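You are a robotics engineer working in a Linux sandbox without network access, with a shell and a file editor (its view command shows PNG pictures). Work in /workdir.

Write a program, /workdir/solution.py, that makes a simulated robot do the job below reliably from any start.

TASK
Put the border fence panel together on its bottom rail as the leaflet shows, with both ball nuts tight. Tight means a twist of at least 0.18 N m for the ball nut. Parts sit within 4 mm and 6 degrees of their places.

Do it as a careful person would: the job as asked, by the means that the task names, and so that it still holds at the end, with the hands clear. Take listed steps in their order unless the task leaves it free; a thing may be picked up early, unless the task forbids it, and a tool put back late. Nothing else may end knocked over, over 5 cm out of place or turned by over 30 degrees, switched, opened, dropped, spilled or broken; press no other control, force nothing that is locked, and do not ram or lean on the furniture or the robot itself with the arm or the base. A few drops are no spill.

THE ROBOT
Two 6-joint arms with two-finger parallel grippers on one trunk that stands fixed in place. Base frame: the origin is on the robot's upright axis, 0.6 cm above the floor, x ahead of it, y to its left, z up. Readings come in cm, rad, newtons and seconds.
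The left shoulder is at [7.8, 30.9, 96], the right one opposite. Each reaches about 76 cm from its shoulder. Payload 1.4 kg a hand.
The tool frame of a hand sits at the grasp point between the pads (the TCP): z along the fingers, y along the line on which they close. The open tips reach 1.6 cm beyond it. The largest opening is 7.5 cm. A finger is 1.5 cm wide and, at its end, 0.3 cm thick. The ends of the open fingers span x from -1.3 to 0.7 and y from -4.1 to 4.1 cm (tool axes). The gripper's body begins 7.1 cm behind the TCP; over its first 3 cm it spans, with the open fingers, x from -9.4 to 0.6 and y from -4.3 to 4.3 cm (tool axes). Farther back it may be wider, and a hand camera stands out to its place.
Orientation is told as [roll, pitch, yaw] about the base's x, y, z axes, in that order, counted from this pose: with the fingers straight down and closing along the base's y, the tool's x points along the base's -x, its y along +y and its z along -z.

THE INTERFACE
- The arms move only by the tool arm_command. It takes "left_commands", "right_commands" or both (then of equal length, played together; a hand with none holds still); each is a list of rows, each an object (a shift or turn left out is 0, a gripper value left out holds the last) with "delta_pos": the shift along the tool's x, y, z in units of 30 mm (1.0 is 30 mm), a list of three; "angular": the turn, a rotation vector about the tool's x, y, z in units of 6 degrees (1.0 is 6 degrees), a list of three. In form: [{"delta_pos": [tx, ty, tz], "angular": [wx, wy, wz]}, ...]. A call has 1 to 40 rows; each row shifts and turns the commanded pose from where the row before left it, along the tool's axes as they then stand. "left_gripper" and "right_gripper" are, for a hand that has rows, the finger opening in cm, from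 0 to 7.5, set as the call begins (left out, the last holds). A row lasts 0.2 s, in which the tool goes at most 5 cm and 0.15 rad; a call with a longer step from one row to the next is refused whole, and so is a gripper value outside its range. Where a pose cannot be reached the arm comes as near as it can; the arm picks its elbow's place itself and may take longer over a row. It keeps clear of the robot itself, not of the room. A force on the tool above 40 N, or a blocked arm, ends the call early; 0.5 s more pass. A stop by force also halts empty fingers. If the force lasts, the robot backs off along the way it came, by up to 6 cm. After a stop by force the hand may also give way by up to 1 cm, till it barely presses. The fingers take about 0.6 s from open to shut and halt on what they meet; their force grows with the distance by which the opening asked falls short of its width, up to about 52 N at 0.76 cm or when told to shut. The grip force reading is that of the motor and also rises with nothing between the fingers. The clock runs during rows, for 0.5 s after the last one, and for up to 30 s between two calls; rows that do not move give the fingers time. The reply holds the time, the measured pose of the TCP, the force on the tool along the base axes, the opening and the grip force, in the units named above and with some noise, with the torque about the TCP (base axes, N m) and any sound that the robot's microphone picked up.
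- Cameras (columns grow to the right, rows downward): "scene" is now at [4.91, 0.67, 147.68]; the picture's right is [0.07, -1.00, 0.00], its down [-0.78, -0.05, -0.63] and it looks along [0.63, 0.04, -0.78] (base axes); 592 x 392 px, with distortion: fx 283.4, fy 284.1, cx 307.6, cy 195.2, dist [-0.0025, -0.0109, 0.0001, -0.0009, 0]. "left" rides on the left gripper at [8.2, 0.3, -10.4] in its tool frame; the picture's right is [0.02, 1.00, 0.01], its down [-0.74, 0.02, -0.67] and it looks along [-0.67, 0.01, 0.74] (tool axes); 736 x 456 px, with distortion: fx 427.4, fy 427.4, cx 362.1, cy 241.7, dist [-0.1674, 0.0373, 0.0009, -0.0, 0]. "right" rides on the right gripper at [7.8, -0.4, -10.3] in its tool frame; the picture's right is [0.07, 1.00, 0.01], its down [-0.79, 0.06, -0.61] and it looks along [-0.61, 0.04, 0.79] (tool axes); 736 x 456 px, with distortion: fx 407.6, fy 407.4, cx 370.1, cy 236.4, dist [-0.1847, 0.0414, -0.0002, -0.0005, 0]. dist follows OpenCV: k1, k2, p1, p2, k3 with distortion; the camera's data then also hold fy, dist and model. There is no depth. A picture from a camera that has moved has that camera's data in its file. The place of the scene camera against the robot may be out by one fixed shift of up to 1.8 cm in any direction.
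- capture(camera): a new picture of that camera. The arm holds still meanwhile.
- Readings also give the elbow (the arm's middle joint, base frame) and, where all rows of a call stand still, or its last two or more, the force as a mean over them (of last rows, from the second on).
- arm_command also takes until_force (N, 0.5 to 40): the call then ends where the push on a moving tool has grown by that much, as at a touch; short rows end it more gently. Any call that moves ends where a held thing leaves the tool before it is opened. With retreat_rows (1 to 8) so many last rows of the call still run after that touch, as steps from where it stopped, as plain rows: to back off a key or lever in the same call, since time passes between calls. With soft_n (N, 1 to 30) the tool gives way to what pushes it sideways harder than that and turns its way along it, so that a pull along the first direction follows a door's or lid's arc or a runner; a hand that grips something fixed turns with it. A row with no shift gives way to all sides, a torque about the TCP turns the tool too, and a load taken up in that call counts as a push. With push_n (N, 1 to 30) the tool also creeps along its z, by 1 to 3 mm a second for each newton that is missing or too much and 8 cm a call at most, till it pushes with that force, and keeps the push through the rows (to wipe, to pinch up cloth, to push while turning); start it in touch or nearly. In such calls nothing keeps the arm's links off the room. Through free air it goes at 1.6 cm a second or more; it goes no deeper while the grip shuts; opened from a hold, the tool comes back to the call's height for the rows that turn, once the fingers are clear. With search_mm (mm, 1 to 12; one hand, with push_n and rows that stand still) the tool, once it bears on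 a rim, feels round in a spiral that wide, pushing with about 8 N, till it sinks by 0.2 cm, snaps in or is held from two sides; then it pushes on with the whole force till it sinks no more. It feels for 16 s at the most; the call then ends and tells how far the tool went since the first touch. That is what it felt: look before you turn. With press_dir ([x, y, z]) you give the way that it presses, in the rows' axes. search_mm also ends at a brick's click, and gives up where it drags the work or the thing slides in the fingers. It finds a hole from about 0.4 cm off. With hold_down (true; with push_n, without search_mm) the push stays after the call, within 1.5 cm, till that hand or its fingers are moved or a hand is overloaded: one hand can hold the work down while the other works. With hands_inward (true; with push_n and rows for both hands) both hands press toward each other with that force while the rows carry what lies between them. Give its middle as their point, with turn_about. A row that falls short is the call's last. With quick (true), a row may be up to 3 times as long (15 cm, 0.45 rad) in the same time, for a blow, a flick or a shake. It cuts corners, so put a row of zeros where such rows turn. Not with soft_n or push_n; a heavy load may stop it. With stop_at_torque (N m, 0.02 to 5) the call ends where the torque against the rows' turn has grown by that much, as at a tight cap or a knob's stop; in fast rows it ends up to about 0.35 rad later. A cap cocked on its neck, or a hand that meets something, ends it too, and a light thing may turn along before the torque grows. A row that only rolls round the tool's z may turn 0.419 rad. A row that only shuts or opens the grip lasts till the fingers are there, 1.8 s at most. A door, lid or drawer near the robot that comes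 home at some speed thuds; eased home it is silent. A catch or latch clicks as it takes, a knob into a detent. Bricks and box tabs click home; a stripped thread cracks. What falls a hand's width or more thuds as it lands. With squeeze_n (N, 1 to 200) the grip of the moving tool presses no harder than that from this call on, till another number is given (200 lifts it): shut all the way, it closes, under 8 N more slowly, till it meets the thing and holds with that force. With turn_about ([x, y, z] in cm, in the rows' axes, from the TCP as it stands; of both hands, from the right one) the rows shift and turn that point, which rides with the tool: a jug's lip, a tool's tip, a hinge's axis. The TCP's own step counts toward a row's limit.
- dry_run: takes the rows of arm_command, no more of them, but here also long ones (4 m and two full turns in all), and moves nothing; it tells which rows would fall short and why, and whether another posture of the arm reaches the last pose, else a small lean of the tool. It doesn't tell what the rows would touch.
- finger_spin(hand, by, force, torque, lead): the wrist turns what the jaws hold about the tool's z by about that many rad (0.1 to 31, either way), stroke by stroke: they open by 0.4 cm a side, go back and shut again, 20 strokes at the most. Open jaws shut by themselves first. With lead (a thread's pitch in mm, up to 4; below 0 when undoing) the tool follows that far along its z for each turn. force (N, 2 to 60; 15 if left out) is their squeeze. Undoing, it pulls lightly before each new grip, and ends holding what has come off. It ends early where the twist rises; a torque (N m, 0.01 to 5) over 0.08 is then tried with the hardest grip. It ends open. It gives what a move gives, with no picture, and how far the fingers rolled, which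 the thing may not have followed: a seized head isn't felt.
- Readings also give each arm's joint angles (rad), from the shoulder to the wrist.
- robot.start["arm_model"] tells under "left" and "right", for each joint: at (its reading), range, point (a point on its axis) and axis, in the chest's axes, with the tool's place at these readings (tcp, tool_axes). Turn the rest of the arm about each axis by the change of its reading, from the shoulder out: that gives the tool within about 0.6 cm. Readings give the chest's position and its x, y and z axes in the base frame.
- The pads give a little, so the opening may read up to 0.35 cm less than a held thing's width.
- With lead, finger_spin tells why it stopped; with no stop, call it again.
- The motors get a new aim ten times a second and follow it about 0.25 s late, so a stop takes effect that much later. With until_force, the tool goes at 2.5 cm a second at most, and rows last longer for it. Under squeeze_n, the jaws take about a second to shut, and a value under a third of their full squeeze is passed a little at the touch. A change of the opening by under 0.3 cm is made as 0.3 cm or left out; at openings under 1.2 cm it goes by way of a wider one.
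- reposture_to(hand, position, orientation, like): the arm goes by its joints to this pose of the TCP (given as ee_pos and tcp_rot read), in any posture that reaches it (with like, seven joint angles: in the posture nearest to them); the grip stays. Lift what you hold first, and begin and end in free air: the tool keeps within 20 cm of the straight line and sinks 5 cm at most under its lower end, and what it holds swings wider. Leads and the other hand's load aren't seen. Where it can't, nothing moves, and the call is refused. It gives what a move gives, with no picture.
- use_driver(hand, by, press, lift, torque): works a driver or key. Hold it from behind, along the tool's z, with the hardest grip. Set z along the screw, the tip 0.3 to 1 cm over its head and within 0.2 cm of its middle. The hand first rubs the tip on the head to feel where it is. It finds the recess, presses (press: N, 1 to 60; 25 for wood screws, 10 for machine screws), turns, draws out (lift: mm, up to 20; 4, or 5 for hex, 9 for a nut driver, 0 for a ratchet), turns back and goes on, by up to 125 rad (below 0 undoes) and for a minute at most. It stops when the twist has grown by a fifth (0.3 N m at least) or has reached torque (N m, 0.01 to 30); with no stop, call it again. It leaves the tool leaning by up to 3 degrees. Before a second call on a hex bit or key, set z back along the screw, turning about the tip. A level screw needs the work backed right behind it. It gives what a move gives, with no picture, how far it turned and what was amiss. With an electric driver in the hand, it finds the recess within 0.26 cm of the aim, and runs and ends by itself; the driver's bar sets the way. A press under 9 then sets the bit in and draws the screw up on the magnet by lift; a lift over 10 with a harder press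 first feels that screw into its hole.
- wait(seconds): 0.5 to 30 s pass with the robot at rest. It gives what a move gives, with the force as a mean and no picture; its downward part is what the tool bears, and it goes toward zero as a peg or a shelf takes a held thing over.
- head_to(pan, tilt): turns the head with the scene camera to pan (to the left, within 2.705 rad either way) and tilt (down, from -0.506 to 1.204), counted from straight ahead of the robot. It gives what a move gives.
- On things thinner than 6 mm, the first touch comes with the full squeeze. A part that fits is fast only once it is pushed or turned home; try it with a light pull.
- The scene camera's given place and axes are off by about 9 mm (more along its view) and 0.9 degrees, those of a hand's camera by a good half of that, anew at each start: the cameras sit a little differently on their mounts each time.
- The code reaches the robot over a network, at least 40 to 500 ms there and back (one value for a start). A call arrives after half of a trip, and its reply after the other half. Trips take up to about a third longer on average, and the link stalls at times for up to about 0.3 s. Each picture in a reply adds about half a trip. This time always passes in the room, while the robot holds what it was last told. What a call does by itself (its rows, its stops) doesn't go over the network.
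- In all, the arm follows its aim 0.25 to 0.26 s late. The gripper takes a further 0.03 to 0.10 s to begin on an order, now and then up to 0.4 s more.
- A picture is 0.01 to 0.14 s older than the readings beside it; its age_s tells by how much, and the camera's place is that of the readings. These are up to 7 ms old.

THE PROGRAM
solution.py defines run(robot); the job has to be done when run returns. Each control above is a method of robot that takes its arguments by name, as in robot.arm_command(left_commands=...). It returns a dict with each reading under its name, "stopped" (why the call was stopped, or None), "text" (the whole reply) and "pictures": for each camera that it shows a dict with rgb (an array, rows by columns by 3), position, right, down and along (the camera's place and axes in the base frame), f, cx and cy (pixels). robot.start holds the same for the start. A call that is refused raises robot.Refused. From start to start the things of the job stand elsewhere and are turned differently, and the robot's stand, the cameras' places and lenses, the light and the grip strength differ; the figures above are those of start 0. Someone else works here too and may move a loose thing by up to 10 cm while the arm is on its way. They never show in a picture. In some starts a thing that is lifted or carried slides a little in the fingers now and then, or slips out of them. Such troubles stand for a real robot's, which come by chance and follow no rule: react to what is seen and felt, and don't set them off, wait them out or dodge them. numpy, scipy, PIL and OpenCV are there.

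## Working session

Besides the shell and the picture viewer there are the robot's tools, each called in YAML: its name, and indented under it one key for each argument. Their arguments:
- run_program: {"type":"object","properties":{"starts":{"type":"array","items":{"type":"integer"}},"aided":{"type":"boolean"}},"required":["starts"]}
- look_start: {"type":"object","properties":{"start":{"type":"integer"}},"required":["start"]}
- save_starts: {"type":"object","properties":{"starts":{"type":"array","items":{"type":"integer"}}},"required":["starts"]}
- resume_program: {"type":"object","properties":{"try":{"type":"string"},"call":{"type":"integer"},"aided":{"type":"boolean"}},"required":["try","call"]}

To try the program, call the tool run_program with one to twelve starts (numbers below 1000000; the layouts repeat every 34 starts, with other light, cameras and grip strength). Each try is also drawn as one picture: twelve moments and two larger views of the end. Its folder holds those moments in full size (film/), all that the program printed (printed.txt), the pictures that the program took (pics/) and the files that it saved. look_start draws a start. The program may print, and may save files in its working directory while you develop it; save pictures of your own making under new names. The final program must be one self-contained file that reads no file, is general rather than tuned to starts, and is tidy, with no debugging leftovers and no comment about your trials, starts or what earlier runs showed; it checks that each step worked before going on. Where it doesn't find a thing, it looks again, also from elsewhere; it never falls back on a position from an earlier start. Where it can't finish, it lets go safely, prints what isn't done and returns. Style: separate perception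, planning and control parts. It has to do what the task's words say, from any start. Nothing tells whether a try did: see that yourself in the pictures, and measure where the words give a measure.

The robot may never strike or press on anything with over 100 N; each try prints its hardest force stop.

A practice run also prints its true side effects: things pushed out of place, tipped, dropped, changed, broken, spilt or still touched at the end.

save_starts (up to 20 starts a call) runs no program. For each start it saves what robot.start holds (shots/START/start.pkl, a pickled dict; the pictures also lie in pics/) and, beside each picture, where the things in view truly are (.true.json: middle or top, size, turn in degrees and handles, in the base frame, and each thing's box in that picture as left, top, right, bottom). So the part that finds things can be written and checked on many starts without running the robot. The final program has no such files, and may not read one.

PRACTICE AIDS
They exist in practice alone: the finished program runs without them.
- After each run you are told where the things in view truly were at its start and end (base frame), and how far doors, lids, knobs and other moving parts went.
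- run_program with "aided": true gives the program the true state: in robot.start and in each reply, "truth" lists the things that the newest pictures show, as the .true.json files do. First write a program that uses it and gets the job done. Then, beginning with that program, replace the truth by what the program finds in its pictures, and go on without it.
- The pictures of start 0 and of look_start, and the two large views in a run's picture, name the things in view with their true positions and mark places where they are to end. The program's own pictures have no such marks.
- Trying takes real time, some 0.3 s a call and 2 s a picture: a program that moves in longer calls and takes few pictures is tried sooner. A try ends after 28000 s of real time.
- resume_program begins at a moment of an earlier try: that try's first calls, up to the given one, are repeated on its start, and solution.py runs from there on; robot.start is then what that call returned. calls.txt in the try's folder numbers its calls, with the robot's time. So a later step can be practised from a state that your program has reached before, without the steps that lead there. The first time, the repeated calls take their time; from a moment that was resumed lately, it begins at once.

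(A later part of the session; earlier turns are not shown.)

```bash
cd /workdir/dev; cat src/70_skills.py src/80_job.py
```

```text
# =============================================================================
# Control: skills
# =============================================================================

PARKED = np.array([0.9, -0.45, 0.15, 1.1, 0, 0])
ROUGH = (0.25, 0.25, 0.3, 0.03, 0.03, 0.03)
GRASPING = (0.13, 0.13, 0.13, 0.02, 0.02, 0.03)
MATING = (0.1, 0.1, 0.35, 0.02, 0.02, 0.035)
PLACING = (0.07, 0.07, 0.12, 0.03, 0.03, 0.025)
SLIP = (0.12, 0.01, 0.12, 0.004, 0.03, 0.004)
SETTLING = (0.1, 0.1, 0.2, 0.02, 0.02, 0.03)
NUDGE = (0.15, 0.15, 0.003, 0.0003, 0.0003, 0.01)
FULL_SQUEEZE, NUT_SQUEEZE = 200, 40
FIRM_TWIST = 0.28


def parked(arm):
    return PARKED * (SIDES[arm.name], 1, 1, 1, 1, 1)


def first_in_reach(arm, tools):
    """The index of the first of these poses that leaves the joints some room, or else of that which leaves most."""
    return arm.joint_room(arm.solve(tools)).clip(max=0.05).argmax()


class Hands:
    """What the two arms can do with a part."""

    def __init__(self, world, driver, eyes):
        self.world, self.driver, self.eyes = world, driver, eyes

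    def park(self, arm):
        if np.abs(parked(arm) - arm.joints).max() > 0.05:
            self.driver.travel(arm, parked(arm))

    def go(self, arm, joints, opening=None):
        """Travels to the joint angles, sending the other arm away if that is in the way."""
        other = self.world.other(arm)
        if np.isfinite(joints).all():
            (centres, radii), (others, sizes) = arm.spheres(joints, arm.opening), other.spheres(other.joints, other.opening)
            if (cdist(centres, others) - radii[:, None] - sizes).min() < 9:
                self.park(other)
        try:
            self.driver.travel(arm, joints, opening)
        except Setback:
            self.park(other)
            self.driver.travel(arm, joints, opening)

    def go_to_any(self, arm, views):
        """Takes the hand, wide open unless it holds something, to the first of the view points that it can get to."""
        for joints in views[:3]:
            with contextlib.suppress(Setback):
                self.driver.travel(arm, joints, None if arm.load else FULL_OPENING)
                return True
        return False

    def inspect(self, part, arm, anew=False):
        """Looks at a part, from new view points if asked or if need be. Tells whether it is where it is thought to be."""
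        for looker in (None, arm, self.world.other(arm))[anew:]:
            if not looker or self.go_to_any(looker, views_of_part(self.world, looker, part, (18, 34))):
                if self.eyes.look(looker or arm, part)[part]:
                    return True
            if part not in self.world.parts:
                return False
        self.world.lose(part)
        return False

    def has_load(self, arm):
        width = arm.load.kind.width * self.world.size
        return 0.6 * width < arm.opening < 1.45 * width

    def check_grip(self, arm):
        if not self.has_load(arm):
            raise Setback(f"the {arm.load.kind.name} is not in the fingers")

    def is_known(self, part, arm):
        """Whether earlier views and the things round a part tell well enough where it is from the hand."""
        return part in self.world.parts and np.trace(self.world.doubt(part, arm, part.centre)) < 0.25 ** 2

    def reach_for(self, arm, part, hold, opening):
        """Brings the open fingers round a part."""
        driver = self.driver
        for _ in range(3):
            expected = part.centre
            self.go(arm, arm.solve(standoff(part.kind, part.pose @ hold)), opening)
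            seen = self.eyes.look(arm, part)[part]
            if not (seen or seen is None and self.is_known(part, arm)):
                if part in self.world.parts:
                    self.inspect(part, arm)
                raise Setback(f"the {part.kind.name} is not to be seen where it was")
            if norm(part.centre - expected) < 0.8:
                break
        grasp = part.pose @ hold
        driver.settle(arm, standoff(part.kind, grasp), arm.pose[:3, 3], ROUGH, 3)
        driver.glide(arm, grasp)
        if driver.settle(arm, grasp, apply(arm.pose, (0, 0, 1)), GRASPING, 4) > 5:
            driver.glide(arm, standoff(part.kind, grasp))
            part.upset(0.5)
            raise Setback(f"the fingers do not get round the {part.kind.name}")

    def pick(self, move):
        arm, part, driver = move.arm, move.part, self.driver
        self.reach_for(arm, part, move.hold, move.opening)
        source = Station(part.pose, lift_of(part.kind))
        driver.grip(arm, 0, squeeze_n=FULL_SQUEEZE)
        driver.relax(arm)
        self.world.seize(arm, part)
        self.check_grip(arm)
        if not self.lift(arm, source.rise):
            self.let_go(arm, source, move.opening)
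            raise Setback(f"the {part.kind.name} does not come up")
        self.check_grip(arm)
        part.loosen(SLIP, arm.pose)
        if not self.recognise_load(arm):
            driver.glide(arm, source.pose @ move.hold, 0.25, free=False, until_force=14)
            self.let_go(arm, source, move.opening)
            self.inspect(part, arm, anew=True)
            raise Setback(f"the {part.kind.name} does not sit in the fingers as it should")

    def recognise_load(self, arm):
        """Tells whether the hand's own camera, or else the other's, sees the load about where it is thought to be."""
        part, helper = arm.load, self.world.other(arm)
        seen = self.eyes.look(arm, part)[part]
        if seen is False and self.go_to_any(helper, views_of_part(self.world, helper, part, (18, 40))):
            return self.eyes.look(helper, part)[part]
        return seen is not False

    def lift(self, arm, rise):
        """Raises the load, by stages if it comes out of a hole in which it may jam. Tells whether it came."""
        start, heights = arm.pose, [rise]
        if arm.load.kind in BARS:
            rises = rise + np.array([2.4, 1.2, 0])
            heights = [1.8, rises[first_in_reach(arm, shift(z=rises) @ start)]]
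        for height in heights:
            self.driver.glide(arm, shift(z=height) @ start, free=height >= rise)
            if arm.pose[2, 3] - start[2, 3] < 0.85 * height - 1.1:
                self.driver.glide(arm, start, free=False)
                return False
        return True

    def shove(self, move):
        """Slides a part along the bench, with the fingertips behind it."""
        arm, part, driver = move.arm, move.part, self.driver
        run = np.r_[(move.target.pose - part.pose)[:2, 3], 0]
        self.reach_for(arm, part, move.hold, move.opening)
        if norm(part.point() + run - move.target.pose[:3, 3]) > 1:
            raise Setback(f"the {part.kind.name} has been moved")
        end = shift(*run) @ part.pose @ move.hold
        driver.glide(arm, shift(*2 * RAKE_GAP * unit(run)) @ end, 0.35, free=False)
        part.local = inverse(part.parent.pose) @ shift(*run) @ part.pose
        part.upset(0.8)
        driver.glide(arm, end)
        driver.glide(arm, standoff(part.kind, end))
        if not self.inspect(part, arm):
            raise Setback(f"the {part.kind.name} did not come along")

    def aim(self, mates, axes, height):
        """The tool pose that holds the carried part, with these axes against the rail, so high above where it mates."""
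        part = mates[0].part
        place = pose((self.world.rail.pose @ axes)[:3, :3])
        points, targets = np.array([mate.point for mate in mates]), np.array([mate.there for mate in mates])
        if len(mates) > 1:
            run = targets[-1] - targets[0]
            place = turn(Z, wrap(np.arctan2(run[1], run[0]) - heading(place), np.pi)) @ place
        place[:3, 3] = targets.mean(axis=0) + height * UP - apply(place, points.mean(axis=0) * self.world.size)
        return place @ inverse(part.local)

    def confirm(self, arm, mates, limit):
        """Looks at the mates, with the other hand too if need be, till their gaps are well known."""
        things = dict.fromkeys([mate.base for mate in mates] + [arm.load])
        helper, watcher = self.world.other(arm), arm
        self.eyes.look(arm, *things)
        if self.world.has_close_view(helper, mates[0].here + 0.5 * UP, [arm.load]):
            watcher = helper
            self.eyes.look(helper, *things)
        for _ in range(1 + len(mates)):
            worst = max(mates, key=lambda mate: mate.doubt)
            if worst.doubt < limit or not self.go_to_any(helper, views_of_mate(self.world, helper, worst)):
                break
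            watcher = helper
            self.eyes.look(helper, *things)
        return watcher, things

    def engage(self, arm, mates, axes):
        """Lowers the load till its mates have entered each other."""
        driver, part = self.driver, arm.load
        span = max(abs(mate.point[0]) for mate in mates)
        tolerances = np.minimum(MATING, (1, 1, 1, 1, 1, 0.12 / (span + 1)))
        is_watched, (entry, play) = part.kind not in BARS, (0.1, 0.45) if part.kind is NUT else (0.4, 0.9)

        def middle():
            return np.mean([mate.here for mate in mates], axis=0)

        def is_in():
            self.check_grip(arm)
            if is_watched:
                part.loosen(SLIP, arm.pose)
                self.eyes.look(watcher, *things)
            gaps = np.array([mate.here - mate.there for mate in mates])
            log('   depth', *gaps, (arm.command - arm.joints - driver.trails[arm].lead(arm.joints, 0)) * 1e3)
            return gaps[:, Z].max() < -entry and norm(gaps[:, :2]).max() < play

        for attempt in range(4):
            if attempt or is_watched or mates[0].doubt > 0.13:
                driver.glide(arm, self.aim(mates, axes, 0.9))
                watcher, things = self.confirm(arm, mates, 0.1 / (1 + attempt))
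                log('doubt', mates[0].doubt, rel_truth(part))
            if part.kind is POST:
                diagonal = self.world.rail.pose[:3, :2] @ (np.sign(mates[0].base_point[0]), -(-1) ** attempt) / 2 ** 0.5
                tools = corner_first(self.aim(mates, axes, 0), mates[0].there, diagonal)
                driver.glide(arm, tools[0])
                driver.settle(arm, tools[0], middle(), tolerances, 5)
                driver.press(arm, tools, middle(), np.outer(np.arange(len(tools)) > 6, 1.5 * diagonal)
                             - np.outer(np.arange(len(tools)) > 2, 2 * UP))
            else:
                driver.settle(arm, self.aim(mates, axes, 0.6), middle(), tolerances, 5)
                driver.glide(arm, self.aim(mates, axes, -0.7), 0.3, free=False)
            if is_in():
                return
            tool = self.aim(mates, axes, -0.4)
            driver.press(arm, spiral(tool, middle(), 0.35, 0.3 / (span + 6)), middle(), -2.5 * UP)
            if is_in():
                return
            part.loosen(SLIP, arm.pose)
            self.world.rail.loosen(NUDGE)
        raise Setback(f"the {part.kind.name} does not go in")

    def let_go(self, arm, station, opening):
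        part = arm.load
        self.driver.relax(arm)
        part.seat = station.seat
        part.ride_on(self.world.rail if part.seat else self.world.table)
        self.driver.grip(arm, max(opening, arm.opening + 1.0))
        if part.kind is SHOE or not part.seat:
            part.come_to_rest(station.pose)
        part.loosen(SETTLING)
        if part.seat:
            self.world.rail.loosen(NUDGE)
        self.driver.glide(arm, standoff(part.kind, arm.pose), 1.0)

    def bring(self, arm, tool):
        self.go(arm, arm.solve(tool))
        self.check_grip(arm)
        arm.load.loosen(SLIP, arm.pose)

    def set_down(self, arm, station):
        driver, part = self.driver, arm.load

        def tool(height):
            return shift(z=height) @ station.pose @ inverse(part.local)

        self.bring(arm, tool(station.rise))
        self.eyes.look(arm, part)
        driver.glide(arm, tool(0.6))
        driver.settle(arm, tool(0.5), part.centre, (0.4, 0.4, 0.25, 0.02, 0.02, 0.08), 4)
        driver.press(arm, tool(np.linspace(0.4, -0.1, 5)), part.centre, -0.5 * UP)

    def give_up_load(self, arm):
        """Puts the load aside or, if there is no room for that, lowers it onto whatever is below."""
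        move = MovePlanner(self.world, arm.load).plan([])
        if move:
            self.set_down(arm, move.target)
        else:
            way = arm.solve(shift(z=-np.arange(0, arm.load.centre[Z] - self.world.bench, 0.5)) @ arm.pose)
            self.driver.follow(arm, way[np.logical_and.accumulate(arm.joint_room(way) > -0.02)], free=False, until_force=8)
        self.let_go(arm, Station(arm.load.pose, 0), 0)

    def hover_over_hole(self, arm, mates, axes):
        """Holds a shoe just over its hole."""
        for _ in range(3):
            self.driver.glide(arm, self.aim(mates, axes, 0.8))
            self.confirm(arm, mates, 0.08)
            if self.driver.settle(arm, self.aim(mates, axes, 0.15), mates[0].here, PLACING) < 2.5:
                return
            arm.load.upset(0.5)
            arm.upset(0.5)
        raise Setback("the picket shoe does not come over its hole")

    def fit(self, arm, station):
        """Takes the load to its seat."""
        driver, part, seat = self.driver, arm.load, station.seat
        stages = stages_of(self.world, part, seat, station.pose)
        axes = inverse(self.world.rail.pose) @ station.pose
        heights = (4.0, 3.3) * (part.kind in BARS) + (2.5, 2.1, 1.7, 1.3)
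        approaches = np.array([self.aim(stages[0], axes, height) for height in heights])
        self.bring(arm, approaches[first_in_reach(arm, approaches)])
        part.haunts.append(station.pose)
        if seat.kind in BARS:
            self.confirm(arm, stages[0], 0.1)
        if seat.kind is SHOE:
            self.hover_over_hole(arm, stages[0], axes)
            return
        for mates in stages:
            self.engage(arm, mates, axes)
        if seat.kind is NUT:
            self.park(self.world.other(arm))
            driver.press(arm, swung(arm.pose, part.point(), UP, FIRST_TURNS), part.point(), -2 * UP)
        else:
            depth = self.world.on_rail(seat.x, seat.z)[2, 3] - mates[0].there[2]
            driver.glide(arm, self.aim(mates, axes, depth - 0.3), 0.4, free=False)

    def put(self, move):
        arm, part, seat = move.arm, move.part, move.target.seat
        if seat:
            self.fit(arm, move.target)
        else:
            self.set_down(arm, move.target)
        self.check_grip(arm)
        self.let_go(arm, move.target, move.opening)
        if not self.inspect(part, arm):
            raise Setback(f"the {part.kind.name} is not where it was put")
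        log('PUT', part.kind.name, seat and (seat.x, round(seat.misfit(part), 2)), rel_truth(part))
        if seat and seat.misfit(part) > 1 and self.inspect(part, self.world.other(arm), anew=True) and seat.misfit(part) > 1:
            part.seat = None
            raise Setback(f"the {part.kind.name} does not sit right")

    def turn_nut(self, nut, stroke, sense):
        """Makes one stroke, clockwise for a sense of 1, which ends early if the nut stands firm.
        Gives the twist (N m) that it met at the end."""
        driver, arm, turned = self.driver, stroke.arm, 0
        way = arm.solve(shift(*nut.point(z=BALL_HEIGHT)) @ stroke.tools[::sense])
        way = way[arm.joint_room(way) > 0]
        if len(way) < 3 or not driver.follow(arm, way[norm(way - arm.joints).argmin()::-1]):
            raise Setback("the hand cannot swing round the ball nut")
        driver.grip(arm, 0, squeeze_n=NUT_SQUEEZE)
        for piece in np.array_split(way, len(way) // 7 + 1 if nut.seat.height_of(nut) < 0.35 else 1):
            is_holding = arm.opening > 0.8 * NUT.width * nut.size and driver.follow(arm, piece, free=False)
            if not is_holding or sense * arm.moment[Z] > FIRM_TWIST + 0.1:
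                break
            turned += STROKE_STEP * len(piece)
        strained = arm.moment[Z]
        driver.grip(arm, STROKE_OPENING)
        nut.correct([0, 0, -sense * THREAD_LEAD * turned, 0, 0, 0])
        nut.loosen([0.05, 0.05, 0.05, 0.01, 0.01, 0])
        log('   stroke %.2f' % turned, strained, arm.moment[Z], 'h %.2f' % nut.seat.height_of(nut), rel_truth(nut))
        return sense * (strained - arm.moment[Z])

    def tighten(self, nut):
        """Runs a nut down its stud till it stands firm twice, with a twist well over the one asked for."""
        stroke, firm = plan_stroke(self.world, nut), 0
        if not stroke:
            raise Setback("no hand can turn the ball nut")
        arm, heights = stroke.arm, [nut.seat.height_of(nut)]
        per_round = int(20 / (STROKE_STEP * len(stroke.tools))) + 1
        self.park(self.world.other(arm))
        self.reach_for(arm, nut, inverse(nut.pose) @ shift(*nut.point(z=BALL_HEIGHT)) @ stroke.entry, STROKE_OPENING)
        while firm < 2 and (len(heights) <= per_round or heights[-1] < heights[-1 - per_round] - 0.1):
            firm = (firm + 1) * (self.turn_nut(nut, stroke, 1) > FIRM_TWIST)
            self.eyes.glance(arm, self.world.rail, *self.world.of_kind(TOP_RAIL), nut)
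            heights.append(nut.seat.height_of(nut))
        nut.is_tight = firm == 2 and heights[-1] < 0.3
        if firm == 2 and not nut.is_tight:
            for _ in heights:
                self.turn_nut(nut, stroke, -1)
            nut.seat = None
        self.leave_nut(arm, nut, stroke)
        if not nut.is_tight:
            self.inspect(nut, arm)
            raise Setback("the ball nut does not come tight")

    def leave_nut(self, arm, nut, stroke):
        ball = shift(*nut.point(z=BALL_HEIGHT))
        way = arm.solve(ball @ stroke.tools)
        first, last = (np.nanargmin(norm(way - joints)) for joints in (arm.joints, arm.solve(ball @ stroke.entry)))
        self.driver.follow(arm, way[np.linspace(first, last, abs(first - last) + 1).astype(int)])
        self.driver.glide(arm, standoff(NUT, arm.pose), 1.0)


# =============================================================================
# Control: the job
# =============================================================================

MOST_SETBACKS_IN_ALL = 40


class Job:
    def __init__(self, robot):
        self.robot, self.world = robot, World()
        self.part, self.bound_for = None, ()
        self.setbacks, self.idle_steps, self.may_skip = 0, 0, False

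    def start_afresh(self):
        """Forgets all but what the arms were last told."""
        start, former, self.world = self.robot.start, self.world.arms, World()
        for name in SIDES:
            arm = self.world.arms[name] = Arm(self.world, name, start, start["pictures"][name])
            arm.command = former.get(name, arm).command
        self.driver = Driver(self.robot, self.world)
        self.eyes = Eyes(self.robot, self.world, self.driver)
        self.hands = Hands(self.world, self.driver, self.eyes)
        self.driver.call("wait", seconds=0.5)

    def get_bearings(self):
        """Draws the arms in and aside, and finds the fixtures, turning the head if it must."""
        for arm in self.world.arms.values():
            drawn_in = np.r_[arm.joints[0], PARKED[1:]]
            self.driver.follow(arm, np.r_[np.linspace(arm.joints, drawn_in, 8), np.linspace(drawn_in, parked(arm), 14)])
        self.driver.call("wait", seconds=0.5)
        pan, tilt = self.robot.start["head pan, tilt"]
        for aside in (0.3, -0.3, 0):
            scene = self.eyes.overview()
            if not self.world.missing(*FIXTURES):
                return scene
            self.driver.call("head_to", pan=pan + aside, tilt=tilt)
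            self.world.head = None
        raise Setback("the bottom rail, the boards and the leaflet are not all to be seen")

    def calibrate(self, arm):
        """Learns the errors of an arm and its camera from views of the rail and of its own fingers."""
        world = self.world
        self.hands.park(world.other(arm))
        self.eyes.glance(arm, arm)
        for distances in ((28, 38), (20, 30), (18, 28)):
            last = unit(arm.camera.pose[:3, 3] - world.rail.centre)
            views = views_of_part(world, arm, world.rail, distances, lambda way: (way @ last < 0.88) & (way[:, 2] > 0.55))
            if self.hands.go_to_any(arm, views):
                self.eyes.glance(arm, world.rail, arm)

    def search(self, scene, most_views):
        """Looks round with the hands, and in between with the head, till the kit is complete."""
        world = self.world
        search, vain_views = Search(world, scene, world.clue), 0
        for _ in range(most_views):
            if not world.missing(*LOOSE_KINDS):
                break
            vain_views += not world.unsure
            if vain_views % 5 == 2 or len(world.of_kind(*BARS)) < 6 and vain_views < 2:
                self.overlook()
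                vain_views += 1
            arm, views = search.next_views()
            if self.hands.go_to_any(arm, views):
                self.eyes.look(arm)
                search.note_view(arm)
            else:
                self.hands.park(world.other(arm))
        world.clue = None

    def overlook(self):
        for arm in self.world.arms.values():
            self.hands.park(arm)
        return self.eyes.overview()

    def has_rail_moved(self):
        before = self.world.rail.centre
        self.overlook()
        return norm(self.world.rail.centre - before) > 0.5

    def prepare(self):
        self.start_afresh()
        scene = self.get_bearings()
        for arm in self.world.arms.values():
            self.calibrate(arm)
        if self.has_rail_moved():
            raise Setback("the bottom rail was moved while the arms took their bearings from it")
        self.attempt(functools.partial(self.search, scene, 25))
        return True

    def recover(self):
        """After a setback: lets an empty hand open, and takes the hands up from the work.
        If a hand has missed the bottom rail, either that or the hand is not where it was thought to be."""
        part = self.world.load
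        if part and self.hands.has_load(part.parent):
            self.driver.glide(part.parent, shift(z=2) @ part.parent.pose)
        elif part:
            self.world.lose(part)
            self.driver.grip(part.parent, part.kind.width + 1.5)
            self.driver.glide(part.parent, standoff(part.kind, part.parent.pose))
        arm, self.eyes.puzzled_arm = self.eyes.puzzled_arm, None
        if arm and not self.has_rail_moved():
            arm.foot.loosen(FOOT_SPREAD)
            self.calibrate(arm)

    def take_stock(self):
        """Looks for what has been moved or lost, and notes what has been found in its seat."""
        world = self.world
        self.eyes.overview()
        if world.clue is not None:
            self.search(self.overlook(), 12)
        for part, seat in itertools.product(world.parts, open_seats(world)):
            if part.is_loose and part.kind is seat.kind and part.certainty == SURE and seat.misfit(part) < 0.8:
                part.seat = seat
                part.ride_on(world.rail)

    def look_again(self):
        """With no move in sight: searches for what is missing, and has a new look at what is wanted next."""
        world = self.world
        self.search(self.overlook(), 15)
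        for part in world.of_kind(*(seat.kind for seat in ready_steps(world)[0])):
            if part.is_loose and part in world.parts:
                self.hands.inspect(part, world.nearest_arm(part.centre), anew=True)

    def carry_out(self, move):
        log('MOVE' + ' SHOVE' * move.is_shove, move.part.kind.name, move.arm.name, move.part.centre, 'cost %.1f' % move.cost, 'hold', move.hold[:3, 3], 'tilt %.0f' % (np.arccos(-move.hold[2, 2]) / DEG), 'open %.1f' % move.opening, move.target.seat.x if move.target.seat else move.target.pose[:3, 3])
        self.part, self.bound_for = move.part, move.seats
        move.part.setbacks += 0.25 * (not move.target.seat)
        if move.part.is_held:
            self.hands.put(move)
        elif move.is_shove:
            self.hands.shove(move)
        else:
            self.hands.pick(move)

    def step(self):
        """Does what is due next. Tells whether anything is left that can be done."""
        world, self.part = self.world, None
        if world.load:
            move = seat_or_put_aside(world, self.bound_for * (world.load.setbacks < MOST_SETBACKS), world.load)
        else:
            self.take_stock()
            self.part = next(iter(slack_nuts(world)), None)
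            if self.part and self.part.setbacks < MOST_SETBACKS:
                self.hands.tighten(self.part)
                return True
            if not open_seats(world):
                return not self.passes_inspection()
            self.may_skip |= self.idle_steps > 1
            move = next_move(world, self.may_skip)
        self.idle_steps = 0 if move else self.idle_steps + 1
        if move:
            self.carry_out(move)
        elif not world.load:
            self.look_again()
        return self.idle_steps < 4

    def passes_inspection(self):
        """Looks at the finished panel with both hands. Tells whether every part is still in its seat."""
        for arm in self.world.arms.values():
            self.hands.park(self.world.other(arm))
            if self.hands.go_to_any(arm, views_of_part(self.world, arm, self.world.of_kind(TOP_RAIL)[0], (26, 40))):
                self.eyes.look(arm)
        return not open_seats(self.world)

    def attempt(self, action):
        """Gives what the action gives, or None after a setback, from which it recovers."""
        try:
            return action()
        except (Setback, ValueError) as setback:
            print(f"Setback: {setback}.")
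            log('SETBACK', setback if isinstance(setback, Setback) else __import__('traceback').format_exc())
            self.setbacks += 1
            if self.part:
                self.part.setbacks += 1
            with contextlib.suppress(Setback, ValueError):
                self.recover()
        return None

    def work(self):
        if any(self.attempt(self.prepare) for _ in range(3)):
            while self.setbacks < MOST_SETBACKS_IN_ALL and self.attempt(self.step) is not False:
                pass

    def stand_clear(self):
        """Puts down what is still held, and takes the arms away."""
        if self.world.load:
            self.attempt(functools.partial(self.hands.give_up_load, self.world.load.parent))
        for arm in 2 * list(self.world.arms.values()):
            self.attempt(functools.partial(self.hands.park, arm))

    def report(self):
        undone = [f"the {seat.kind.name} at {seat.x:+.0f} cm is not in place" for seat in open_seats(self.world)]
        undone += [f"the ball nut at {nut.seat.x:+.0f} cm is not tight" for nut in slack_nuts(self.world)]
        print(f"Not done: {'; '.join(undone)}." if undone else "The panel is together and both ball nuts are tight.")


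def run(robot):
    job = Job(robot)
    try:
        job.work()
    finally:
        job.stand_clear()
        job.report()
```

```bash
cd /workdir/dev; cat ed.py; cat src/60_driver.py src/65_eyes.py src/53_order.py
```

```text
import glob
def edit(p,*pairs):
    p=glob.glob('/workdir/dev/src/'+p+'*')[0] if p[0].isdigit() else '/workdir/dev/'+p
    s=open(p).read()
    for a,b in zip(pairs[::2],pairs[1::2]):
        if isinstance(a,tuple):
            assert s.count(a[0])==1,(p,a,s.count(a[0]));i=s.index(a[0]);j=s.index(a[1],i+1) if a[1] else len(s);s=s[:i]+b+s[j:]
        else:
            assert s.count(a)==1,(p,a,s.count(a));s=s.replace(a,b)
    open(p,'w').write(s)


# =============================================================================
# Control: moving the arms
# =============================================================================

ROW_SHIFT, ROW_TURN, MOST_ROWS = 3.0, 6 * DEG, 40
FRICTION = np.array([0.005, 0.0045, 0.003, 0.005, 0.0075, 0.007])
FRICTION_UNDER_LOAD = np.array([0, 0.001, 0.0014, 0.003, 0.003, 0])
SMALLEST_STEP = np.array([0.0025, 0.004, 0.005, 0.006, 0.007, 0.006])
STEP_NOISE = np.array([0.0012, 0.002, 0.0025, 0.0025, 0.0022, 0.0022])
TRAIL_NOISE = np.array([0.002, 0.004, 0.006, 0.004, 0.003, 0.003])
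COMPLIANCE = 1 / np.array([80, 80, 80, 10, 10, 10])
JOINT_SETS = np.array(list(itertools.product((0, 1), repeat=6)))[1:]


class Setback(Exception):
    """A step did not work out; it may be tried again."""


def row_lengths(way):
    """The steps between joint angles, as shares of what one row can do."""
    rows = inverse(forward(way[:-1])) @ forward(way[1:])
    return np.maximum(norm(rows[:, :3, 3]) / 4, Rotation.from_matrix(rows[:, :3, :3]).magnitude() / 0.15)


class Trail:
    """Learns how far each joint rests behind its command, by friction and by a load. What is left
    over shows that the robot's commanded pose has drifted from the one reckoned here."""

    def __init__(self, arm):
        self.arm = arm
        self.gains = np.ones((6, 2))
        self.covariance = np.tile(np.diag(np.square([0.4, 0.3, 0.004])), (6, 1, 1))
        self.ways = np.zeros(6)

    def terms(self, joints, ways):
        borne, load = np.zeros(6), self.arm.load
        if load:
            links = link_frames(joints)
            centre = apply(links[6] @ load.local, load.shape.centre)
            borne = joint_twists(links, shift(*centre))[2] * 0.0981 * load.kind.mass * load.world.size ** 3
        friction = FRICTION + FRICTION_UNDER_LOAD * np.abs(gravity_torques(joints) - borne)
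        return np.c_[ways * friction, borne * COMPLIANCE]

    def lead(self, joints, ways):
        return (self.terms(joints, ways) * self.gains).sum(axis=1)

    def learn(self, moved):
        arm = self.arm
        terms = np.c_[self.terms(arm.joints, self.ways), np.ones(6)] * moved[:, None]
        cross = np.einsum("jab,jb->ja", self.covariance, terms)
        variance = (cross * terms).sum(axis=1) + TRAIL_NOISE ** 2
        miss = (arm.command - arm.joints - self.lead(arm.joints, self.ways)) / np.sqrt(variance)
        change = cross * (miss.clip(-3, 3) / np.sqrt(variance))[:, None]
        self.gains, arm.command = (self.gains + change[:, :2]).clip(0.3, 3.0), arm.command - change[:, 2]
        self.covariance -= cross[:, :, None] * cross[:, None] / variance[:, None, None]
        self.covariance += np.diag(np.square([0.03, 0.02, 0]))

    def admit_drift(self, spread):
        self.covariance[:, 2, 2] += spread ** 2


class Driver:
    """Turns wished poses into rows for the robot, and keeps the arms' readings fresh."""

    def __init__(self, robot, world):
        self.robot, self.world = robot, world
        self.trails = {arm: Trail(arm) for arm in world.arms.values()}
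        self.is_still = True

    def call(self, name, **arguments):
        try:
            reply = getattr(self.robot, name)(**arguments)
        except self.robot.Refused as refusal:
            raise Setback(f"{name} was refused: {refusal}") from refusal
        for arm in self.world.arms.values():
            arm.read(reply)
        return reply

    def play(self, arm, commands, opening=None, **options):
        """Plays joint commands, one to a row as far as a row goes. Tells whether all were carried out."""
        way = np.vstack([arm.command, commands])
        commands = [command for start, stop, length in zip(way, way[1:], row_lengths(way))
                    for command in np.linspace(start, stop, int(length / 0.97) + 2)[1:]]
        for first in range(0, len(commands), MOST_ROWS):
            some = commands[first:first + MOST_ROWS]
            tools = forward(np.vstack([arm.command, some]))
            steps = [to_twist(step) for step in inverse(tools[:-1]) @ tools[1:]]
            options[f"{arm.name}_commands"] = [
                {"delta_pos": (step[:3] / ROW_SHIFT).tolist(), "angular": (step[3:] / ROW_TURN).tolist()}
                for step in steps]
            if opening is not None:
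                options[f"{arm.name}_gripper"] = float(np.clip(opening, 0, FULL_OPENING))
            reply = self.call("arm_command", **options)
            self.is_still, arm.command = np.abs(some[-1] - arm.command).max() < 0.06, np.array(some[-1])
            self.trails[arm].admit_drift(0.0003 * np.sqrt(len(some)) + 0.001 * (opening is not None))
            if reply["stopped"] or "out of reach" in reply["text"]:
                arm.command = arm.joints
                self.trails[arm].admit_drift(0.01)
                return False
        return True

    def follow(self, arm, way, opening=None, free=True, strain=0.0, **options):
        """Leads the joints along a way, with commands that run ahead by what they trail and by the strain."""
        trail, at, commands = self.trails[arm], arm.joints, []
        turned_at = at
        for joints in way:
            moves = np.abs(joints - at) > 0.3 * SMALLEST_STEP
            ways = np.where(moves, np.sign(joints - at), trail.ways)
            turned_at = np.where(ways != trail.ways, at, turned_at)
            trail.ways, at = ways, np.where(moves, joints, at)
            commands.append(joints + trail.lead(joints, ways))
        done = self.play(arm, np.add(commands, strain), opening, **options)
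        if done and free:
            trail.learn((arm.joints - turned_at) * trail.ways > 0.003)
        return done

    def travel(self, arm, goal, opening=None):
        """Goes to the joint angles by a free path."""
        path = plan_path(self.world, arm, goal) if np.isfinite(goal).all() else None
        if path is None:
            raise Setback(f"the {arm.name} arm finds no way")
        way = []
        for start, stop in zip(path, path[1:]):
            for count in itertools.count(2):
                steps = np.minimum(np.minimum(np.arange(count) + 1, np.arange(count)[::-1] + 0.4) / 2.5, 1)
                leg = start + np.r_[0, np.cumsum(steps)][:, None] / steps.sum() * (stop - start)
                if row_lengths(leg).max() < 0.85:
                    break
            way += list(leg[1:])
        if not self.follow(arm, way, opening):
            raise Setback(f"the {arm.name} arm was stopped on its way")

    def glide(self, arm, tool, step=0.7, **options):
        """Goes straight to a tool pose."""
        twist = to_twist(inverse(arm.pose) @ tool)
        count = int(max(norm(twist[:3]) / step, norm(twist[3:]) / 0.06)) + 2
        way = arm.solve(np.array([between(arm.pose, tool, share) for share in np.linspace(0, 1, count + 1)]))
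        if arm.joint_room(way).min() < -0.02:
            raise Setback(f"the {arm.name} arm cannot reach that far")
        way += (arm.joints - way[0]) * np.linspace(1, 0, count + 1)[:, None]
        return self.follow(arm, way[1:], **options)

    def settle(self, arm, tool, point, tolerances, tries=8, free=True):
        """Nudges the joints till the tool has the pose, judged in world axes at a point riding on it.

        A joint that sticks moves only by jumps, so each nudge uses the set of
        joints that is likely to leave the least error.
        """
        trail, riding = self.trails[arm], apply(inverse(arm.pose), point)
        boost = np.zeros(6)
        if norm(apply(tool, riding) - point) > 0.8 or norm(to_twist(inverse(arm.pose) @ tool)[3:]) > 0.08:
            self.glide(arm, tool, free=free)
        for attempt in range(tries + 1):
            now = arm.pose
            miss = np.r_[apply(tool, riding) - apply(now, riding), to_twist(tool @ inverse(now))[3:]] / tolerances
            if norm(miss) < 1 + 0.07 * attempt or attempt == tries:
                return norm(miss)
            twists = joint_twists(arm.links(arm.joints), shift(*apply(now, riding))) / np.array(tolerances)[:, None]
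            chosen = twists * JOINT_SETS[:, None]
            steps = np.linalg.pinv(chosen) @ miss * JOINT_SETS
            steps = np.sign(steps) * np.clip(np.abs(steps), SMALLEST_STEP, 0.03)
            step = steps[np.argmin(norm(miss - steps @ twists.T) ** 2 + ((chosen * STEP_NOISE) ** 2).sum(axis=(1, 2)))]
            boost *= np.sign(step) == trail.ways
            trail.ways, before = np.where(step != 0, np.sign(step), trail.ways), arm.joints
            resting = np.clip(arm.command - before, trail.lead(before, -0.8), trail.lead(before, 0.8))
            command = before + np.where(step != 0, step + trail.lead(before, trail.ways) + boost * trail.ways, resting)
            self.play(arm, [(arm.command + command) / 2, command] if norm(step) > 0.02 else [command])
            moved = (arm.joints - before) * np.sign(step) > 0.0015
            boost = np.where(moved, 0, np.minimum(boost + 0.4 * np.abs(step), 0.015))
            if free:
                trail.learn(moved)

    def press(self, arm, tools, point, forces):
        """Goes through the tool poses while a point that rides on the tool pushes with these forces (N)."""
        riding, way = apply(inverse(arm.pose), point), arm.solve(tools)
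        if arm.joint_room(way).min() < -0.02:
            raise Setback(f"the {arm.name} arm cannot reach that far")
        levers = np.array([joint_twists(arm.links(joints), shift(*apply(tool, riding)))[:3] / 100
                           for joints, tool in zip(way, tools)])
        torques = (levers * np.broadcast_to(forces, (len(way), 3))[..., None]).sum(axis=1)
        self.follow(arm, way, free=False, strain=torques * COMPLIANCE)

    def relax(self, arm):
        """Stops pushing and bearing: the hand gives way to what it holds."""
        for _ in range(3):
            friction = self.trails[arm].lead(arm.joints, 1) - self.trails[arm].lead(arm.joints, 0)
            if (np.abs(arm.command - arm.joints) < 0.008 + friction).all():
                break
            self.play(arm, [(arm.command + arm.joints) / 2, arm.joints])

    def rest(self, arm):
        """After a long move the joints creep on for a moment."""
        if not self.is_still:
            self.play(arm, [arm.command])

    def grip(self, arm, opening, **options):
        """Sets the fingers and waits till they are at rest."""
        self.play(arm, [arm.command], opening, **options)
        for _ in range(3):
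            before = arm.opening
            if opening and abs(before - opening) < 0.3:
                break
            self.play(arm, [arm.command])
            if abs(arm.opening - before) < 0.03:
                break


# A nut's ball fits fairly well wherever its neck points.
LEAST_MERITS = {NUT: 0.64, BOTTOM_RAIL: 0.62}


class Eyes:
    """Takes pictures and brings what they show into the world."""

    def __init__(self, robot, world, driver):
        self.robot, self.world, self.driver = robot, world, driver
        self.puzzled_arm = None

    def capture(self, name):
        return Picture(self.robot.capture(camera=name)["pictures"][name])

    def glance(self, arm, *things):
        """Measures these things with a hand's camera, and heeds nothing else."""
        self.driver.rest(arm)
        picture = self.capture(arm.name)
        for thing in things:
            self.world.measure(picture, arm.camera, thing, 0.62)

    def look(self, arm, *wanted):
        """Measures the wanted things, and the near ones, with a hand's camera.

        Tells for each whether it was seen, or None if it was out of view.
        """
        self.driver.rest(arm)
        world, picture, fits, seen = self.world, self.capture(arm.name), {}, {}
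        near = [part for part in world.parts if norm(part.centre - arm.camera.pose[:3, 3]) < CLOSE_VIEW
                and part.certainty and part.kind not in (LEAFLET, BOARD)]
        for thing in dict.fromkeys([world.rail, *wanted, *near]):
            least = LEAST_MERITS.get(thing.kind, 0.5) if thing in wanted else 0.68
            fit = world.measure(picture, arm.camera, thing, least, thing in wanted)
            if thing in world.of_kind(BOTTOM_RAIL, RACK) and fit and fit.merit < 0.6 and fit.shown > 0.3:
                if self.follow_fixtures(self.capture("scene")):
                    fit = world.measure(picture, arm.camera, thing, least)
                if thing is world.rail and fit and fit.merit < 0.45:
                    self.puzzled_arm = arm
                    raise Setback("the bottom rail is not to be seen where it was")
            fits[thing], seen[thing] = fit, fit and bool(fit.merit >= least)
            if seen[thing] and thing.is_held and thing.kind in BARS:
                self.follow_slide(picture, arm.camera, thing)
        doubtful = []
        for part in near:
            fit = fits[part]
            if fit and part.kind in LOOSE_KINDS and not part.is_held and fit.shown > 0.55:
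                if fit.merit > 0.68:
                    part.note_sighting(arm.camera)
                elif part.certainty == SEEN:
                    part.certainty, seen[part] = SUSPECT, False
                elif not seen[part] and part in wanted and part.kind is NUT and part.is_loose:
                    part.certainty, world.clue = SUSPECT, part.centre
                    part.setbacks += 1
                elif not seen[part] and not part.is_locked:
                    doubtful.append(part)
        if doubtful or world.unsure or world.missing(*LOOSE_KINDS):
            finder = Finder(world, picture, arm.camera, [part for part in world.unsure if not seen.get(part)])
            finder.trace_boards(0.8)
            self.drop_gone(finder, doubtful)
            finder.find_parts()
        return seen

    def follow_slide(self, picture, camera, bar):
        """A bar that has slid down in the fingers still fits along its sides; only its foot tells."""
        slide = self.world.slide_of(picture, camera, bar)
        if slide > 0.45:
            bar.correct([0, 0, -slide, 0, 0, 0])
            bar.loosen([0.1, 0.1, 0.4, 0.005, 0.005, 0.02])
            self.world.measure(picture, camera, bar)

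    def drop_gone(self, finder, doubtful):
        for part in doubtful:
            if finder.is_gone(part):
                self.world.lose(part)

    def follow_fixtures(self, scene):
        """Tells whether someone has moved the bottom rail or a board, and notes where to."""
        world, moves = self.world, [0]
        for fixture in world.of_kind(BOTTOM_RAIL, RACK, BOARD):
            fit, before = world.match(scene, world.head, fixture), fixture.centre
            if fit and fit.merit < (0.7 if fixture is world.rail else 0.55 * (fit.shown > 0.6)):
                riders = [part for part in world.parts if part.parent is fixture]
                Finder(world, scene, world.head, [fixture, *riders]).find_again(fixture)
                moves.append(norm(fixture.centre - before))
        return max(moves) > 0.3

    def overview(self):
        """Looks over the whole bench with the head's camera, for what has been moved or is not yet found."""
        world, scene = self.world, self.capture("scene")
        if world.head is None:
            world.head = Frame(world, scene.told_pose, [1.1, 1.1, 1.3, 0.01, 0.01, 0.01])
        self.follow_fixtures(scene)
        finder = Finder(world, scene, world.head)
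        finder.find_fixtures()
        if not world.missing(*FIXTURES):
            fits = {part: world.match(scene, world.head, part) for part in world.parts if part.is_loose and part.certainty}
            self.drop_gone(finder, [part for part, fit in fits.items() if not fit or fit.merit < 0.5])
            finder.find_parts()
        return scene


# =============================================================================
# Planning: what to do next
# =============================================================================

MOST_SETBACKS = 7


def open_seats(world):
    taken = [part.seat for part in world.parts]
    return [seat for step in LEAFLET_STEPS for seat in step if seat not in taken]


def slack_nuts(world):
    return [nut for nut in world.of_kind(NUT) if nut.seat and not nut.is_tight]


def is_ready(world, seat):
    """Whether all is in place that cannot be fitted after this seat is filled."""
    waiting = open_seats(world)
    if seat.kind in (SHOE, *BARS):
        return seat is next(other for other in waiting if other.x == seat.x)
    return waiting[0].kind is seat.kind


def plan_for(world, seats, parts):
    """The best move of one of the parts toward one of the seats."""
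    planners = [MovePlanner(world, part) for part in parts if any(part.kind is seat.kind for seat in seats)]
    for direct_only, seat in itertools.product((True, False), seats):
        move = cheapest(planner.plan(seat.stations(world), direct_only) for planner in planners if planner.kind is seat.kind)
        if move and (move.cost < EASY_MOVE or not direct_only):
            move.seats = seats
            return move
    return None


def ready_steps(world):
    """The leaflet's steps, each cut down to the seats that can be filled now."""
    steps = [[seat for seat in step if seat in open_seats(world) and is_ready(world, seat)] for step in LEAFLET_STEPS]
    return [seats for seats in steps if seats]


def seat_or_put_aside(world, seats, part):
    return plan_for(world, seats, [part]) or MovePlanner(world, part).plan([])


def clear_the_way(world, wanted, loose, cost):
    """A move that puts aside something which keeps the hands from a wanted part, or makes its move cost so much."""
    for part in wanted if cost > HARD_GRASP else []:
        hindered = min(MovePlanner(world, part).grasp_cost, cost)
        near = [other for other in loose if other.kind not in (part.kind, PLAIN, TWISTED)
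                and norm((other.centre - part.centre)[:2]) < 18 and hindered > HARD_GRASP - 1]
        for blockers in [*itertools.combinations(near, 1), *itertools.combinations(near, 2)][:8]:
            planner = MovePlanner(world, part, blockers)
            if planner.grasp_cost < hindered - 2.5 or (np.isinf(hindered) and planner.by_shoving()):
                move = cheapest(MovePlanner(world, blocker).plan([]) for blocker in blockers)
                if move:
                    return move
    return None


def bring_forward(world, loose):
    """A move that rescues a small part which the panel is going to shut in."""
    panel = [seat for seat in open_seats(world) if seat.kind not in SMALL_KINDS]
    gone = [part for part in loose if part.kind not in SMALL_KINDS]
    for part in loose:
        if part.kind in (NUT, FINIAL) and part.setbacks < MOST_SETBACKS / 2:
            later = MovePlanner(world, part, gone, panel).grasp_cost
            if later > EASY_MOVE and later > MovePlanner(world, part, gone).grasp_cost + 1 or later == np.inf:
                move = MovePlanner(world, part).plan([])
                if move:
                    return move
    return None


def move_for_step(world, seats, loose):
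    wanted = [part for part in loose if any(part.kind is seat.kind for seat in seats)]
    move = plan_for(world, seats, wanted)
    return clear_the_way(world, wanted, loose, move.cost if move else np.inf) or move


def next_move(world, may_skip):
    """The next move for an empty hand, or None. A later step of the leaflet is taken up only if skipping is allowed."""
    loose = [part for part in world.parts if part.is_loose and part.certainty == SURE and part.setbacks < MOST_SETBACKS]
    steps = ready_steps(world)
    move = cheapest(seat_or_put_aside(world, steps[0], part) for part in loose if world.is_on_panel(part.centre))
    for seats in steps[:None if may_skip else 1]:
        move = move or (seats[0].kind in BARS and bring_forward(world, loose)) or move_for_step(world, seats, loose)
    return move
```

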